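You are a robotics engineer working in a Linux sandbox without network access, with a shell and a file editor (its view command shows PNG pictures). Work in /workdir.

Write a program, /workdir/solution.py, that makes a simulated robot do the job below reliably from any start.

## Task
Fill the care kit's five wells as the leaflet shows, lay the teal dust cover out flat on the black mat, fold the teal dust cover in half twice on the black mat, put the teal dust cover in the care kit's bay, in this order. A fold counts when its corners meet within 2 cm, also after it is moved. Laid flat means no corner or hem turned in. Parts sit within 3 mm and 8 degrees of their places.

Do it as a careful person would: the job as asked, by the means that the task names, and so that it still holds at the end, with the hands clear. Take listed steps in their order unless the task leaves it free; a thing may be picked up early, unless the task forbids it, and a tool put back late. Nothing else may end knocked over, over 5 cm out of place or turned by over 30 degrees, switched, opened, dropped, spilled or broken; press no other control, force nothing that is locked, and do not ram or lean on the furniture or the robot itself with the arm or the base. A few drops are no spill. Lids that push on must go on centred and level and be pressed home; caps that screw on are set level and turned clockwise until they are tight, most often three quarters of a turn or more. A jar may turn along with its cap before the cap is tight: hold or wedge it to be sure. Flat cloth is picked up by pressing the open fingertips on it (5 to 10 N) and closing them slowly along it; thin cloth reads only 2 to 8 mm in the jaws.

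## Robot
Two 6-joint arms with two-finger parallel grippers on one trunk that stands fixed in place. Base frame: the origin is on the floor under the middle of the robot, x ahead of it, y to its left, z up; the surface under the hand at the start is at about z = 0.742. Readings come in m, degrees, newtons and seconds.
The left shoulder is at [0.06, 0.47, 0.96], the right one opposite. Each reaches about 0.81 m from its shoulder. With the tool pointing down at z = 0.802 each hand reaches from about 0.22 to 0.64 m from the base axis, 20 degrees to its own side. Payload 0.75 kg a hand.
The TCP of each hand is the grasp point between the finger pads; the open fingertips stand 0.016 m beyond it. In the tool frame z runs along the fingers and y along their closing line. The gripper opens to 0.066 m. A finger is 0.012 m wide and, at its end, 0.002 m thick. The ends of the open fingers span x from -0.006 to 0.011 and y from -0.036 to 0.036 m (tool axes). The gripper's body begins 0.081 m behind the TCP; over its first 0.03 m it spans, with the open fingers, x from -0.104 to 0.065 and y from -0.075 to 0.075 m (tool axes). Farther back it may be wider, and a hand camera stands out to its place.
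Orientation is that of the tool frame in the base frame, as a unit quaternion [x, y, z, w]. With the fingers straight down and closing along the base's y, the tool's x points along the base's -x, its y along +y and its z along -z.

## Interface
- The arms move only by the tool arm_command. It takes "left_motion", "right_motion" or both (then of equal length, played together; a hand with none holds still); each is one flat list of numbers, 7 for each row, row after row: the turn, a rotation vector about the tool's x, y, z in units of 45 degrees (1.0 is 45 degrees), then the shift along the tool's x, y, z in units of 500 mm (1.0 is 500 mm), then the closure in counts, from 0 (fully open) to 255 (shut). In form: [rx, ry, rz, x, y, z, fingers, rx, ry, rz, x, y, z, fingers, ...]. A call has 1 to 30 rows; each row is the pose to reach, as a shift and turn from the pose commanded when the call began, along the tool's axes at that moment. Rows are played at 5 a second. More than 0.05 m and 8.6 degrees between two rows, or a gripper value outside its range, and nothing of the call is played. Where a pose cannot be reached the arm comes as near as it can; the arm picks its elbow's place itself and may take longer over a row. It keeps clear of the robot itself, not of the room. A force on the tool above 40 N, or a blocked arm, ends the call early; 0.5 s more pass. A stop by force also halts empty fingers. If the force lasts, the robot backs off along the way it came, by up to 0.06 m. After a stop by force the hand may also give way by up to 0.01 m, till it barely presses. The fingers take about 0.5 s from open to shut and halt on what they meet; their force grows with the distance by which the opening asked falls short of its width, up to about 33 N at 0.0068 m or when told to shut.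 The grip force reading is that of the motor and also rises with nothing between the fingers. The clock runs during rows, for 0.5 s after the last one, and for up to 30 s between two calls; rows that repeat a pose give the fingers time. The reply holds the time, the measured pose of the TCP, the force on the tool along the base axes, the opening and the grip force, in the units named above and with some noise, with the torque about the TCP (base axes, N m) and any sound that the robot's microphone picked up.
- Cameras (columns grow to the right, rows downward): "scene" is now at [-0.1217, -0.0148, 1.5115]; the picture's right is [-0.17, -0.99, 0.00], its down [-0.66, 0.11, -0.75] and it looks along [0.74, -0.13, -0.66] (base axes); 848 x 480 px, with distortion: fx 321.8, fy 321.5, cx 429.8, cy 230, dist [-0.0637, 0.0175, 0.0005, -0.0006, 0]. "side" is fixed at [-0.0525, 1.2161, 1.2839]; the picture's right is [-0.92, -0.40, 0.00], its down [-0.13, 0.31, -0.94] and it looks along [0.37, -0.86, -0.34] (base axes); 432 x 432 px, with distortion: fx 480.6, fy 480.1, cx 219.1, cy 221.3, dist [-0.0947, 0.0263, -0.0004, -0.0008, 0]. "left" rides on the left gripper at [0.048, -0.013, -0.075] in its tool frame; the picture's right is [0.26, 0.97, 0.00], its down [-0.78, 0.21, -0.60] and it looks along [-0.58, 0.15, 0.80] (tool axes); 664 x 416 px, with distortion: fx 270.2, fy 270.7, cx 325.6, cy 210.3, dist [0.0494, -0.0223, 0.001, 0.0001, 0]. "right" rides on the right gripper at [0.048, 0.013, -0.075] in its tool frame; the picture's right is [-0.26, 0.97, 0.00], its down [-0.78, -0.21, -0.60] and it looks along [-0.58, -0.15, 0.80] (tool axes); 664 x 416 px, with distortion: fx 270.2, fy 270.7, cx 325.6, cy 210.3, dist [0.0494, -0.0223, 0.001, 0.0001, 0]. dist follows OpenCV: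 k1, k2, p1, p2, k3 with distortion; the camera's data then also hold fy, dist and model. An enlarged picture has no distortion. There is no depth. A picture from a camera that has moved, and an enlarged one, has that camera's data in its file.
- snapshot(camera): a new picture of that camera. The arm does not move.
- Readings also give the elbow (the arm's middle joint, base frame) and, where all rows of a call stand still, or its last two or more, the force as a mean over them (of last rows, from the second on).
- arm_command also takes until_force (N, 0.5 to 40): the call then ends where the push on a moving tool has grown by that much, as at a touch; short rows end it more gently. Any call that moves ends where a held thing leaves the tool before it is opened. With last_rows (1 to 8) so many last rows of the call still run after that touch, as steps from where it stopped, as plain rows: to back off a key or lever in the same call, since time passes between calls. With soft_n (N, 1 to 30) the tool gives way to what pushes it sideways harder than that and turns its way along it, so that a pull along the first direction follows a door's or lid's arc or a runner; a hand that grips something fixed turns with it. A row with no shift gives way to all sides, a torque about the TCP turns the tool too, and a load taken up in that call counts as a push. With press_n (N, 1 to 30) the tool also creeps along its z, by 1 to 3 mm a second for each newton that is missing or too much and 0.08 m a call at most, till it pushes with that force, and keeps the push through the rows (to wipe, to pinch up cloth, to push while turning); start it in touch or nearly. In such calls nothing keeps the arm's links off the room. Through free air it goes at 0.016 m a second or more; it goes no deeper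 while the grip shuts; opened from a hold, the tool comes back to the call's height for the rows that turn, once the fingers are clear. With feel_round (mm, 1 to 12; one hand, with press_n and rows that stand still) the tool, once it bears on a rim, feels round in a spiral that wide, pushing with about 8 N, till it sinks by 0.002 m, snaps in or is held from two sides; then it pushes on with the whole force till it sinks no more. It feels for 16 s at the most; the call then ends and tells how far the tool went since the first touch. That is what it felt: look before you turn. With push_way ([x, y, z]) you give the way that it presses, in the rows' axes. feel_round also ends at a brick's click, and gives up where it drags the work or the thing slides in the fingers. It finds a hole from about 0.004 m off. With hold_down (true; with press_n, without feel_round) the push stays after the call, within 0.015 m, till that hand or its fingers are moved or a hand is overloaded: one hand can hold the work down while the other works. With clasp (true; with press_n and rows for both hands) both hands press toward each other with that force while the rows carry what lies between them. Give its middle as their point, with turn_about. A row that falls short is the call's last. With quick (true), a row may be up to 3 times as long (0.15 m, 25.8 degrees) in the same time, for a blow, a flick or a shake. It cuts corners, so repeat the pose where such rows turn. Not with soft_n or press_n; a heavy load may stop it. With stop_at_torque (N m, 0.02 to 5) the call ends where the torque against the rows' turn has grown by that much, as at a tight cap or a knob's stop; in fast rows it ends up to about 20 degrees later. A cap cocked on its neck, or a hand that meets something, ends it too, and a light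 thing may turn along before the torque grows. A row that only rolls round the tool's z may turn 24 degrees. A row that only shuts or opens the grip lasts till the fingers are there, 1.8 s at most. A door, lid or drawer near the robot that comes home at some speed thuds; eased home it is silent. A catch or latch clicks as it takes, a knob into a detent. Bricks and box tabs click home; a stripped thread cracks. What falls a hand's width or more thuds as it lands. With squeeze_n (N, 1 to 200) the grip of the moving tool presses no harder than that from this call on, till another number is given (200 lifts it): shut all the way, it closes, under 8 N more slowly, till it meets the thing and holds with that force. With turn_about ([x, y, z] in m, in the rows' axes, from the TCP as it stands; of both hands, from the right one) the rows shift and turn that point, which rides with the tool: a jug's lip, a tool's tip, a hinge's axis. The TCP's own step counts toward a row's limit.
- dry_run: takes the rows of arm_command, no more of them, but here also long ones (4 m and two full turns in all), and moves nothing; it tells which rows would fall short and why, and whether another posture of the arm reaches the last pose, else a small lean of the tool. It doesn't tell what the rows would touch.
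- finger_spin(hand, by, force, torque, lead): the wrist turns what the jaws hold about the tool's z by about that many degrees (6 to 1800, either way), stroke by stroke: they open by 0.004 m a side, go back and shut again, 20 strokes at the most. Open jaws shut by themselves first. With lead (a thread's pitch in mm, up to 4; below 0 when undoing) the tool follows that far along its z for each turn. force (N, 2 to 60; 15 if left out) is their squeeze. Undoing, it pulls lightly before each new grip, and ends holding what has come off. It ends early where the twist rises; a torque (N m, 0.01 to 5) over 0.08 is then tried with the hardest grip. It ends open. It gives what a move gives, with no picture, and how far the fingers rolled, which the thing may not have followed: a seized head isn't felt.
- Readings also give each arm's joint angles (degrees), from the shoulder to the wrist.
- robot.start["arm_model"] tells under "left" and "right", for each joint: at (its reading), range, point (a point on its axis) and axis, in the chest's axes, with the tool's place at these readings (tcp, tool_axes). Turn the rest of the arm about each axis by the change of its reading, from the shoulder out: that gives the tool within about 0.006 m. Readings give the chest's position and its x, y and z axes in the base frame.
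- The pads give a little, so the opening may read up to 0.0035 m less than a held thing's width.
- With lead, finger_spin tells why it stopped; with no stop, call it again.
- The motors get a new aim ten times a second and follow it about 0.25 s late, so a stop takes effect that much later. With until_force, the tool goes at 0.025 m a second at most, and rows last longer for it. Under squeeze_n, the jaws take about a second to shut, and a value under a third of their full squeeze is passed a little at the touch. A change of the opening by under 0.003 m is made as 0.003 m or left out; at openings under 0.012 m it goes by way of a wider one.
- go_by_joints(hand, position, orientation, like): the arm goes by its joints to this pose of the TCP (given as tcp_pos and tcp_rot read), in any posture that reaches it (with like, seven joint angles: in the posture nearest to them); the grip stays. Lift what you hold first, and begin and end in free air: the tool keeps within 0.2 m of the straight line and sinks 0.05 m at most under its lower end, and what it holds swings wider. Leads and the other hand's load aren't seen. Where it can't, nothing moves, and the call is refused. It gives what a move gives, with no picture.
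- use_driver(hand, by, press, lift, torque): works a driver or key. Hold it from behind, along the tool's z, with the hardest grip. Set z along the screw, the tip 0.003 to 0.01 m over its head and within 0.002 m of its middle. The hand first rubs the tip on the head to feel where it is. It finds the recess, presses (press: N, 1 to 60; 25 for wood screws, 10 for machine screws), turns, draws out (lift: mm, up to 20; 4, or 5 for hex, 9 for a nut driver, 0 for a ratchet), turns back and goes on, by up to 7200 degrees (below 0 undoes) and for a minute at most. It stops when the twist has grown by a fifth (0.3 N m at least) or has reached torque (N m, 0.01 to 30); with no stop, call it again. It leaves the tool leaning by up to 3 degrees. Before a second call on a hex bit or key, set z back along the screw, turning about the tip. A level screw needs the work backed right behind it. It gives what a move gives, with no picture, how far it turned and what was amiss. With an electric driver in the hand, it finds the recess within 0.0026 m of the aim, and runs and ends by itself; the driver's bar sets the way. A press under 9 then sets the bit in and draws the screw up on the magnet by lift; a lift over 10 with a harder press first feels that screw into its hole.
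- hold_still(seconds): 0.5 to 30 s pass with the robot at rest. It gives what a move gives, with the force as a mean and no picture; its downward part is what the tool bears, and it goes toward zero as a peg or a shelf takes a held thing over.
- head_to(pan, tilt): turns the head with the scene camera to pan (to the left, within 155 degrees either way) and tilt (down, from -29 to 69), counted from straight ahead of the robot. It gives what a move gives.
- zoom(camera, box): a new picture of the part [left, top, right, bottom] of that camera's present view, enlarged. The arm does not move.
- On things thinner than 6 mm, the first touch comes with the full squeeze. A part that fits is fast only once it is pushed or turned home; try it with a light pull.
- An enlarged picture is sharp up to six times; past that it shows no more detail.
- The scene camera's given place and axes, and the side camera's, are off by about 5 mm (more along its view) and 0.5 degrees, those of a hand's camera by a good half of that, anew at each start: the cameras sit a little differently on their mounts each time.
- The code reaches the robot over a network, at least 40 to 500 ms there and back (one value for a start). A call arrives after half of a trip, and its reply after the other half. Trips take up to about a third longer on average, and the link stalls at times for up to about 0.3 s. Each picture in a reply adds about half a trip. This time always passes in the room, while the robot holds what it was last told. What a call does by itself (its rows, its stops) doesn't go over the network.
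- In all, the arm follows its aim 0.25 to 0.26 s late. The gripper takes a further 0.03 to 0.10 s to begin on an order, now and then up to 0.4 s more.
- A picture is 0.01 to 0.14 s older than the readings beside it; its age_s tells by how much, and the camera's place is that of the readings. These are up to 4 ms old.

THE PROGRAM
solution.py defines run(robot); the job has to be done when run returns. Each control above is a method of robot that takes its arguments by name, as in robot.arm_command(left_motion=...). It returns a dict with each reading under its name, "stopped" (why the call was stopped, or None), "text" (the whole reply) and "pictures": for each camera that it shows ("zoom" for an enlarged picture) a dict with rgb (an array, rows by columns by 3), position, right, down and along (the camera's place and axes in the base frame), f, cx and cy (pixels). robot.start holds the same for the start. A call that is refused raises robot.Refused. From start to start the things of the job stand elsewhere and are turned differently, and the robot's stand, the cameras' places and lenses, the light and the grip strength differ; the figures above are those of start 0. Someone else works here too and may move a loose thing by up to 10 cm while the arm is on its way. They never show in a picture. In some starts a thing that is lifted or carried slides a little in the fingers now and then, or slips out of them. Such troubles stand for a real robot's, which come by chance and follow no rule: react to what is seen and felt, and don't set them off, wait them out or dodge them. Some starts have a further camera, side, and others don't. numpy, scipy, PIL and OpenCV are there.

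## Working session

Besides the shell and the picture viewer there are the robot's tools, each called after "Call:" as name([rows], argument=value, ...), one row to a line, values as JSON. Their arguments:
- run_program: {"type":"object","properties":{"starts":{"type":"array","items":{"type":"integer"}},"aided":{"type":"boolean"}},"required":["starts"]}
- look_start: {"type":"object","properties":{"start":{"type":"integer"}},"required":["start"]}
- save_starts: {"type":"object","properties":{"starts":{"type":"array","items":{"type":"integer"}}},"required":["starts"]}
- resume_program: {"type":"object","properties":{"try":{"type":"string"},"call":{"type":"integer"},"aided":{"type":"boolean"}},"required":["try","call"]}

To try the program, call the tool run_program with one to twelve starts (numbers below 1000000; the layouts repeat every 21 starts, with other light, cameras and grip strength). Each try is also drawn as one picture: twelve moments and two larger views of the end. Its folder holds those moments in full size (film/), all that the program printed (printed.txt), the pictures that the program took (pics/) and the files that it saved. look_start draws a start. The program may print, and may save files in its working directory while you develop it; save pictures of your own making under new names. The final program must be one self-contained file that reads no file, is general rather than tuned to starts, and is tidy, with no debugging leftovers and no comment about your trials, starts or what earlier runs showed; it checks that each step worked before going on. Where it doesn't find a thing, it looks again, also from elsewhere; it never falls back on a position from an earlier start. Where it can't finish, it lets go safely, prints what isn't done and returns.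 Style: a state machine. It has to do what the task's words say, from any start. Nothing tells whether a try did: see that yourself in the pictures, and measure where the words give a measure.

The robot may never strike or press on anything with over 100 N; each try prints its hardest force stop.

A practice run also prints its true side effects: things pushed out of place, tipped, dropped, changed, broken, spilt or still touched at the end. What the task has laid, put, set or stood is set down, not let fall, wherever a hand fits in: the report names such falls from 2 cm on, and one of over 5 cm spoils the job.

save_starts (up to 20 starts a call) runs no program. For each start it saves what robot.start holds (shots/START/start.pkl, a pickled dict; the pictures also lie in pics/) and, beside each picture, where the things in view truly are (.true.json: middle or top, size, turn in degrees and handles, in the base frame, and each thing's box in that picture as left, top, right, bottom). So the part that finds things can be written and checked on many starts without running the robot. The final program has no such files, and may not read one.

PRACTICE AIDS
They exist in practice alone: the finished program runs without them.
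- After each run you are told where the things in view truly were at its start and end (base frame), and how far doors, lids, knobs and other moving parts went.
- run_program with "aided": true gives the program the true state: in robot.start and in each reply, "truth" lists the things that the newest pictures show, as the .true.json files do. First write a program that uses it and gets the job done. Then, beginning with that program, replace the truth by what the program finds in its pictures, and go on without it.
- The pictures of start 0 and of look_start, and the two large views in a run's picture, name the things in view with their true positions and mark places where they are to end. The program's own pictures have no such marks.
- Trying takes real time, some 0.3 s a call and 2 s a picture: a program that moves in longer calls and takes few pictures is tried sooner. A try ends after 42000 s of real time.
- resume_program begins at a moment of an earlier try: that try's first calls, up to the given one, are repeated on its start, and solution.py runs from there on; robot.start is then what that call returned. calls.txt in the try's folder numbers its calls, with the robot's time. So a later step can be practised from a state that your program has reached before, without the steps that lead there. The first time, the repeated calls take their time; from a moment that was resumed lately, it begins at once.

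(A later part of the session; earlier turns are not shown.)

View /workdir/pics/a.png

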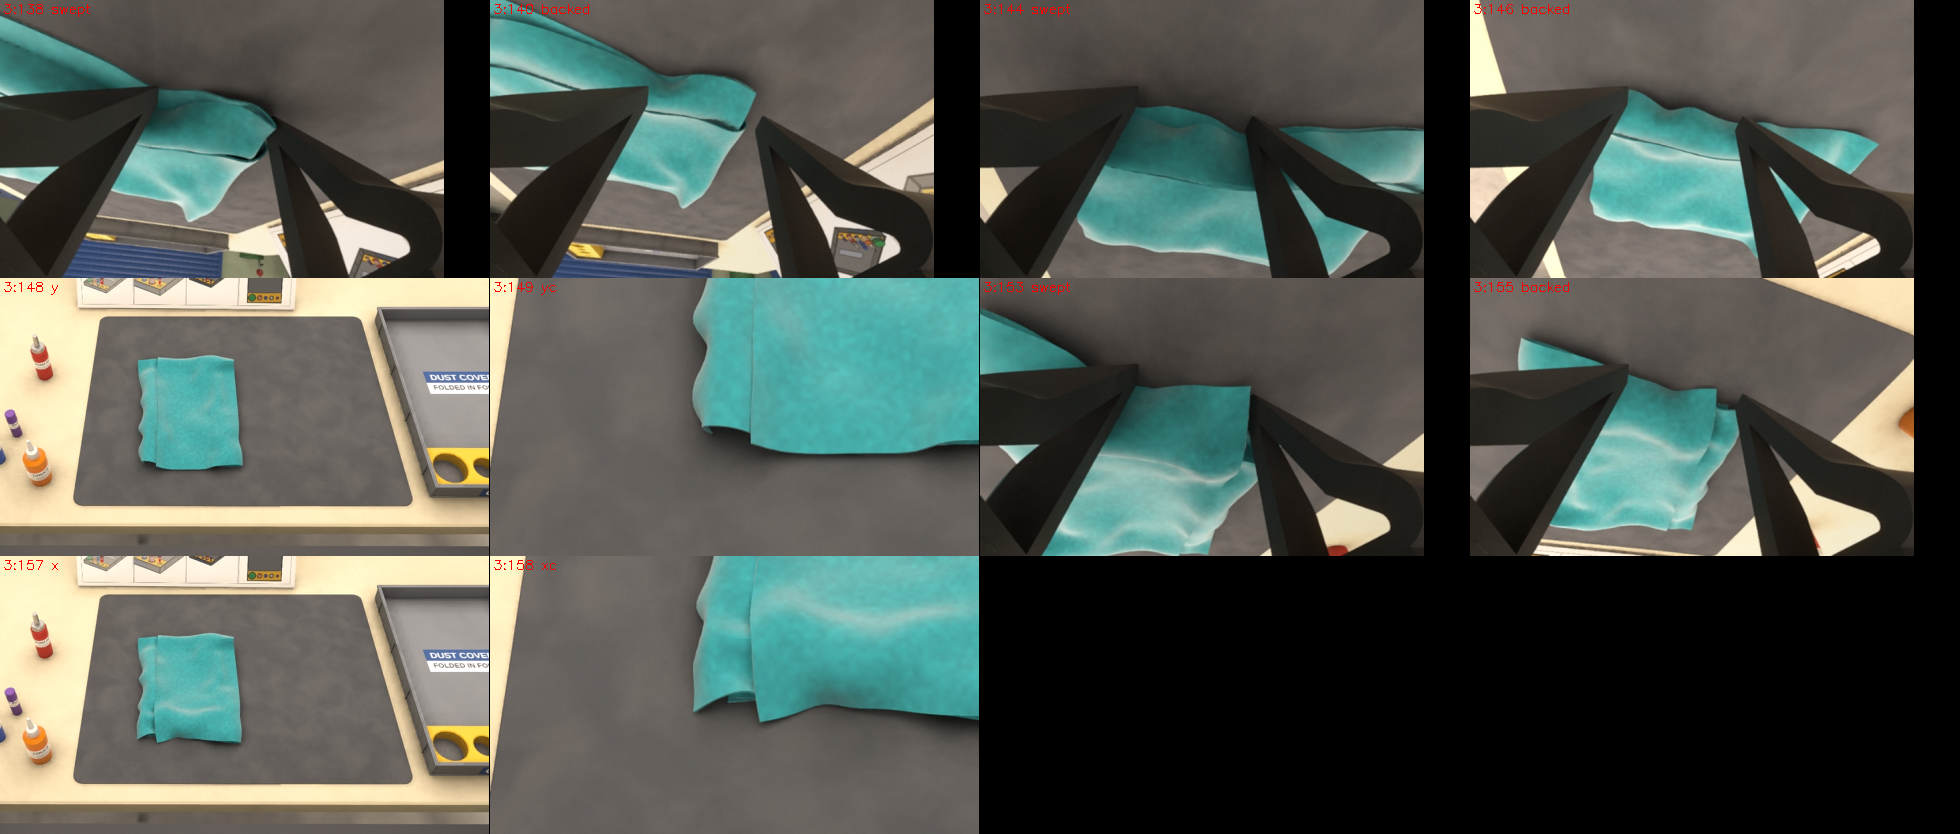

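```bash
cd /workdir; wc -l dev/*.py | tail -50; cat dev/mk.sh; cat dev/expa.py
```

```text
    15 dev/b9.py
   144 dev/devkit.py
    18 dev/drawc.py
    20 dev/dry.py
    41 dev/edge0.py
    29 dev/exp1.py
   117 dev/exp10.py
    41 dev/exp11.py
    54 dev/exp12.py
    85 dev/exp13.py
    16 dev/exp14.py
     4 dev/exp15.py
    30 dev/exp16.py
     8 dev/exp17.py
    42 dev/exp18.py
    14 dev/exp19.py
    34 dev/exp2.py
    41 dev/exp3.py
    50 dev/exp4.py
    43 dev/exp5.py
     7 dev/exp6.py
    44 dev/exp7.py
    85 dev/exp8.py
   121 dev/exp9.py
   104 dev/expa.py
    20 dev/kin0.py
    40 dev/lib0.py
    74 dev/mock.py
    24 dev/mock10.py
    21 dev/mock13.py
    34 dev/mock15.py
    24 dev/mock8.py
    24 dev/mock9.py
    13 dev/off.py
   167 dev/p1_base.py
   324 dev/p2_arm.py
   181 dev/p3_survey.py
   138 dev/p4_plan.py
   238 dev/p5_items.py
   135 dev/p6_cloth.py
   119 dev/p7_moves.py
   166 dev/p7_pinch.py
   589 dev/p8_job.py
    19 dev/run10.py
    11 dev/run8.py
    12 dev/run9.py
    14 dev/t.py
    20 dev/view.py
    37 dev/vis0.py
  4066 total
#!/bin/sh
cd /workdir/dev; cat p[0-8]*.py devkit.py "$@" > ../solution.py; python3 -m py_compile ../solution.py && echo built
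def first(g): return next(iter(g),None)
def shot(job,tag,pts): keep(job,job.rig.enlarge(np.array(pts)),tag); print(tag,corners_txt(job.rig.robot))
def pair_of(rig,options,w=(1,1)):
    options={n:list(o) for n,o in options.items()}
    for a,b in sorted(itertools.product(options['left'],options['right']),key=lambda p:p[0].cost*w[0]+p[1].cost*w[1]):
        if between_hands(a.pose(),b.pose(),a.opening)>.02: return dict(left=a,right=b)
def edge_of(cloth,point,out):
    st=np.arange(-.05,.05,.0005); return point+out*st[cloth.inside(point+st[:,None]*out)>0].max()
def held_path(rig,plans,steps,spread=0.0):
    # steps: (middle xy, rise, turn)
    mid=np.mean([p.pose(0,0)[0]+p.pose(0,0)[1]@TIP for p in plans.values()],0)
    paths={}
    for n,p in plans.items():
        pos,axes=p.pose(0,0); off=pos+axes@TIP-mid; off[:2]+=unit(off[:2])*spread/2
        paths[n]=[leaned(rig[n],at(xy,mid[2]+rise)+rot(UP*math.radians(t))@off,rot(UP*math.radians(t))@axes,.585) for xy,rise,t in steps]
    return paths
def moved(plan,finger,turn,base):
    p=copy.copy(plan); p.azimuth+=turn; p.base=base; p.point=finger-p.still*way(p.azimuth+90)*p.opening/2; return p
def finger_of(p): return p.point+p.still*way(p.azimuth+90)*p.opening/2
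def strip_axes(cloth):
    (cx,cy),(w,h),a=cv2.minAreaRect(cloth.points.astype(np.float32)); u=way(a if w>h else a+90)
    return np.array([cx,cy]),u,max(w,h),min(w,h)

def gaps(job,tag):
    t=job.rig.robot.thing('cover'); C=np.array(t['own_corners']); C=C[np.argsort(C[:,2])] if 0 else C
    D=length(C[:,None]-C[None]); P=length(C[:,None,:2]-C[None,:,:2])
    print('%-12s n%d t%.0f top %.3f rel %s max %.0f plan %.0f sides %s'%(tag,job.rig.robot.n,job.rig.robot.t,t['top_z'],np.round((C-np.r_[C[:,:2].mean(0),MAT_Z])*1e3).astype(int).tolist(),D.max()*1e3,P.max()*1e3,np.round(length(C-np.roll(C,-1,0))*1e3).astype(int)))
def peek(job,tag,pts=None):
    C=own(job.rig.robot) if pts is None else np.array(pts); m=C.mean(0)
    keep(job,job.rig.enlarge(np.vstack([C,m+[.05,.07,.02],m-[.05,.07,0]])),tag); gaps(job,tag)
def dab(job,name,points,azimuth,opening,level,force=4.0,over=.04,tilt=0):
    rig=job.rig; arm=rig[name]; P=lambda p,z:leaned(arm,at(p,z),attitude(azimuth,tilt),.585)
    travel(rig,{name:P(points[0],level+over)},job.blocks,opening,level+over+.03)
    for p in points:
        rig.move({name:[P(p,level+over)]},.1); touch_down(rig,{name:P(p,level)},force); rig.wait(.5); gaps(job,'  pressed'); rig.move({name:[P(p,level+over)]},.08)
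def crease1(job):
    rig=job.rig; cloth=job.see_cloth('flat'); nl,fl,fr,nr=cloth.corners(); box=cloth.box(); c=job.mat.centre
    across=unit(box[1]-box[0]); along=unit(box[0]-box[3]); opts={}
    for name,near,far in (('left',nl,fl),('right',nr,fr)):
        out=SIDE[name]*along; edge=edge_of(cloth,(near+far)/2-.003*across,out)
        opts[name]=pinch_options(rig[name],edge-out*.014,heading(across),.06,(1,1),0,job.blocks)
    plans=pair_of(rig,opts)
    held=pinch(rig,plans,job.blocks); print('held',held,[rig[h].opening for h in HANDS])
    if len(held)<2: return False
    phi=float(np.interp(c[1],[-.18,.12],[-22,0])); n=way(phi); turn=phi-heading(across)
    end=c+[-.045,0]+.07*n; mid=(plans['left'].point+plans['right'].point)/2; top=.125
    carry(rig,held_path(rig,plans,[(mid,.1,0),(end-n*(top+.012),top+.045,turn)],.003),.1)
    rig.wait(.7)
    carry(rig,held_path(rig,plans,[(end-n*b,z,turn) for b,z in ((top+.007,top+.01),(.026,.035),(.007,.013),(0,.007))],.003),.08)
    print('laid',corners_txt(rig.robot))
    let_go(rig,{h:n for h in HANDS},.05)
    job.park(); job.see_cloth('fold1'); return True
def hold_at(arm,x,y,z,lean=0,azimuth=90):
    tip=np.array([x,y,z]); poses=[tip_pose(tip,attitude(azimuth,t,-lean)) for t in range(0,50,2)]
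    return next((p for p in poses if arm.stretch(*p)<.578),None) or leaned(arm,tip,poses[-1][1],.585)
def plait1(job,W=.052):
    rig=job.rig; arm=rig['right']; cloth=job.see_cloth('strip'); c=job.mat.centre
    mid,u,L,B=strip_axes(cloth); u=u*np.sign(u[1]); n=normal_of(u); p=mid-u*(L/2-.05)
    sides=[edge_of(cloth,p+s*n*B/2,s*n) for s in (-1,1)]; p=np.mean(sides,0); end=edge_of(cloth,p-u*.05,-u); print('strip',mid,u,L,B,length(sides[0]-sides[1]))
    plan=first(o for o in pinch_options(arm,end+u*(W/2-.007),heading(u),W,(0,2),1,job.blocks) if wrap(o.azimuth-heading(u))>0); plans={'right':plan}
    if not pinch(rig,plans,job.blocks): return False
    print('held',arm.opening,corners_txt(rig.robot))
    F=finger_of(plan); turn=-heading(u); y=np.clip(-.17,c[1]-.15,c[1]+.15); x=c[0]-.275
    carry(rig,{'right':held_path(rig,plans,[(F+.06*u,.14,0),((F+.12*u+[x+.1,y])/2,.3,turn/2)])['right']+[hold_at(arm,x+.1,y,1.165),hold_at(arm,x,y,1.165)]},.14)
    rig.wait(.6)
    carry(rig,{'right':[hold_at(arm,x+a,y,MAT_Z+z,b) for a,z,b in ((0,.31,0),(.06,.26,0),(.2,.24,0))]},.12)
    shot(job,'hung2',[[.2,y-.2,1.05],[.2,y+.2,1.05],[.2,y,.68],[.5,y,1.05]])
    carry(rig,{'right':[hold_at(arm,x+a,y,MAT_Z+z,b) for a,z,b in ((.355,.235,10),(.38,.19,20),(.385,.15,25))]},.1)
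    job.W=W; return True
def back1(job,lean=40):
    rig=job.rig; arm=rig['right']; cloth=job.see_cloth('half'); P=cloth.points
    hem,closed=(P[np.argmax(P@unit([-1,s]))] for s in (1,-1)); d=unit(arm.tip[:2]-(hem+closed)/2); e=normal_of(d); print('free end',hem,closed,d)
    G=closed+e*.077+d*(job.W-.007); az=heading(e); H=lambda a,z,b=lean:hold_at(arm,*(G+d*a),MAT_Z+z,b,az)
    carry(rig,{'right':[H(.115,.135,30),H(.045,.065),H(.014,.03),H(.003,.018),H(0,.009)]},.08)
    status(rig,'right',H(0,.009),'placed'); keep(job,rig.look('right'),'placed'); gaps(job,'placed')
    pos,axes=H(0,.009); up=axes[:,1]*np.sign(axes[2,1])
    rig.move({'right':[(pos+up*.012,axes)]},.02,opening=.026); keep(job,rig.look('right'),'opened'); gaps(job,'opened')
    rig.move({'right':[(pos+up*.012+at(-d*a,z),axes) for a,z in ((.045,.002),(.06,.05))]},.04); keep(job,rig.look('right'),'out'); gaps(job,'out')
    job.park(); job.see_cloth('fold2'); peek(job,'fold2c'); return True
def stow(job,W=.06):
    rig=job.rig; cloth=job.see_cloth('packet'); mid,u,L,B=strip_axes(cloth); u=u*np.sign(u[0]); print('packet',mid,u,L,B); n=normal_of(u)
    p=mid+u*(L/2-.04); p=(edge_of(cloth,p+n*B/2,n)+edge_of(cloth,p-n*B/2,-n))/2; end=edge_of(cloth,p+u*.03,u)
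    plan=first(pinch_options(rig['right'],end-u*(W/2-.008),heading(u),W,(4,0),-1,job.blocks)); plans={'right':plan}
    if not pinch(rig,plans,job.blocks): return False
    print('held',rig['right'].opening)
    F=finger_of(plan); turn=-heading(u); x,y=job.bay; hang=.205
    carry(rig,held_path(rig,plans,[(F-u*.04,.09,0),(F-u*.08,hang+.05,0),(F-u*.05,hang+.1,0),([x-.08,y+.12],hang+.1,turn),([x-.11,y],hang+.08,turn),([x-.125,y],hang+.03,turn)]),.12)
    rig.wait(1.0)
    carry(rig,held_path(rig,plans,[([x+a,y],z,turn) for a,z in ((-.125,hang+.012),(-.095,hang-.012),(-.02,hang-.05),(.045,.085),(.075,.035),(.08,.008))]),.07)
    let_go(rig,{'right':way(0)},.04)
    job.park(); hook('bay',job); peek(job,'stowed'); return True
def shove(job,name,start,direction,depth,base,azimuth,opening=0.0,tilt=0):
    rig=job.rig; arm=rig[name]; P=lambda a,z:leaned(arm,at(start+direction*a,base+z),attitude(azimuth,tilt),.585)
    travel(rig,{name:P(-.012,.04)},job.blocks,opening,.82); rig.move({name:[P(-.012,.0015)]},.04); rig.settle({name:P(-.012,.0015)})
    rig.move({name:[P(depth,.0015)]},.025); status(rig,name,P(depth,.0015),'  shoved'); keep(job,rig.look(name),'shoved'); gaps(job,'  shoved')
    rig.move({name:[P(depth-.015,.003),P(depth-.025,.04)]},.04); keep(job,rig.look(name),'backed'); gaps(job,'  backed')
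def sweep(job,name,start,direction,depth,base=MAT_Z,opening=.064,tag='swept',force=1.0,flip=0):
    rig=job.rig; arm=rig[name]; az=heading(direction); az+=180*(abs(wrap(az-arm.bearing(start)))>120)+flip
    def P(a,z):
        tip=at(start+direction*(a-.006),base+z); poses=[tip_pose(tip,attitude(az,t)) for t in sorted(range(-40,41,4),key=abs)]
        return next((p for p in poses if arm.stretch(*p)<.58),None) or leaned(arm,tip,attitude(az),.585)
    travel(rig,{name:P(-.01,.035)},job.blocks,opening,.79); post=touch_down(rig,{name:P(-.01,.0003)},force)
    rig.send(pressed(rig,rig.trace({name:[P(depth,.0003)]},.025,30,post),{},(force,force))); status(rig,name,P(depth,0),'  '+tag); keep(job,rig.look(name),tag); gaps(job,'  '+tag)
    rig.move({name:[P(depth-.012,.004),P(depth-.025,.035)]},.05); keep(job,rig.look(name),'backed'); gaps(job,'  backed')
```

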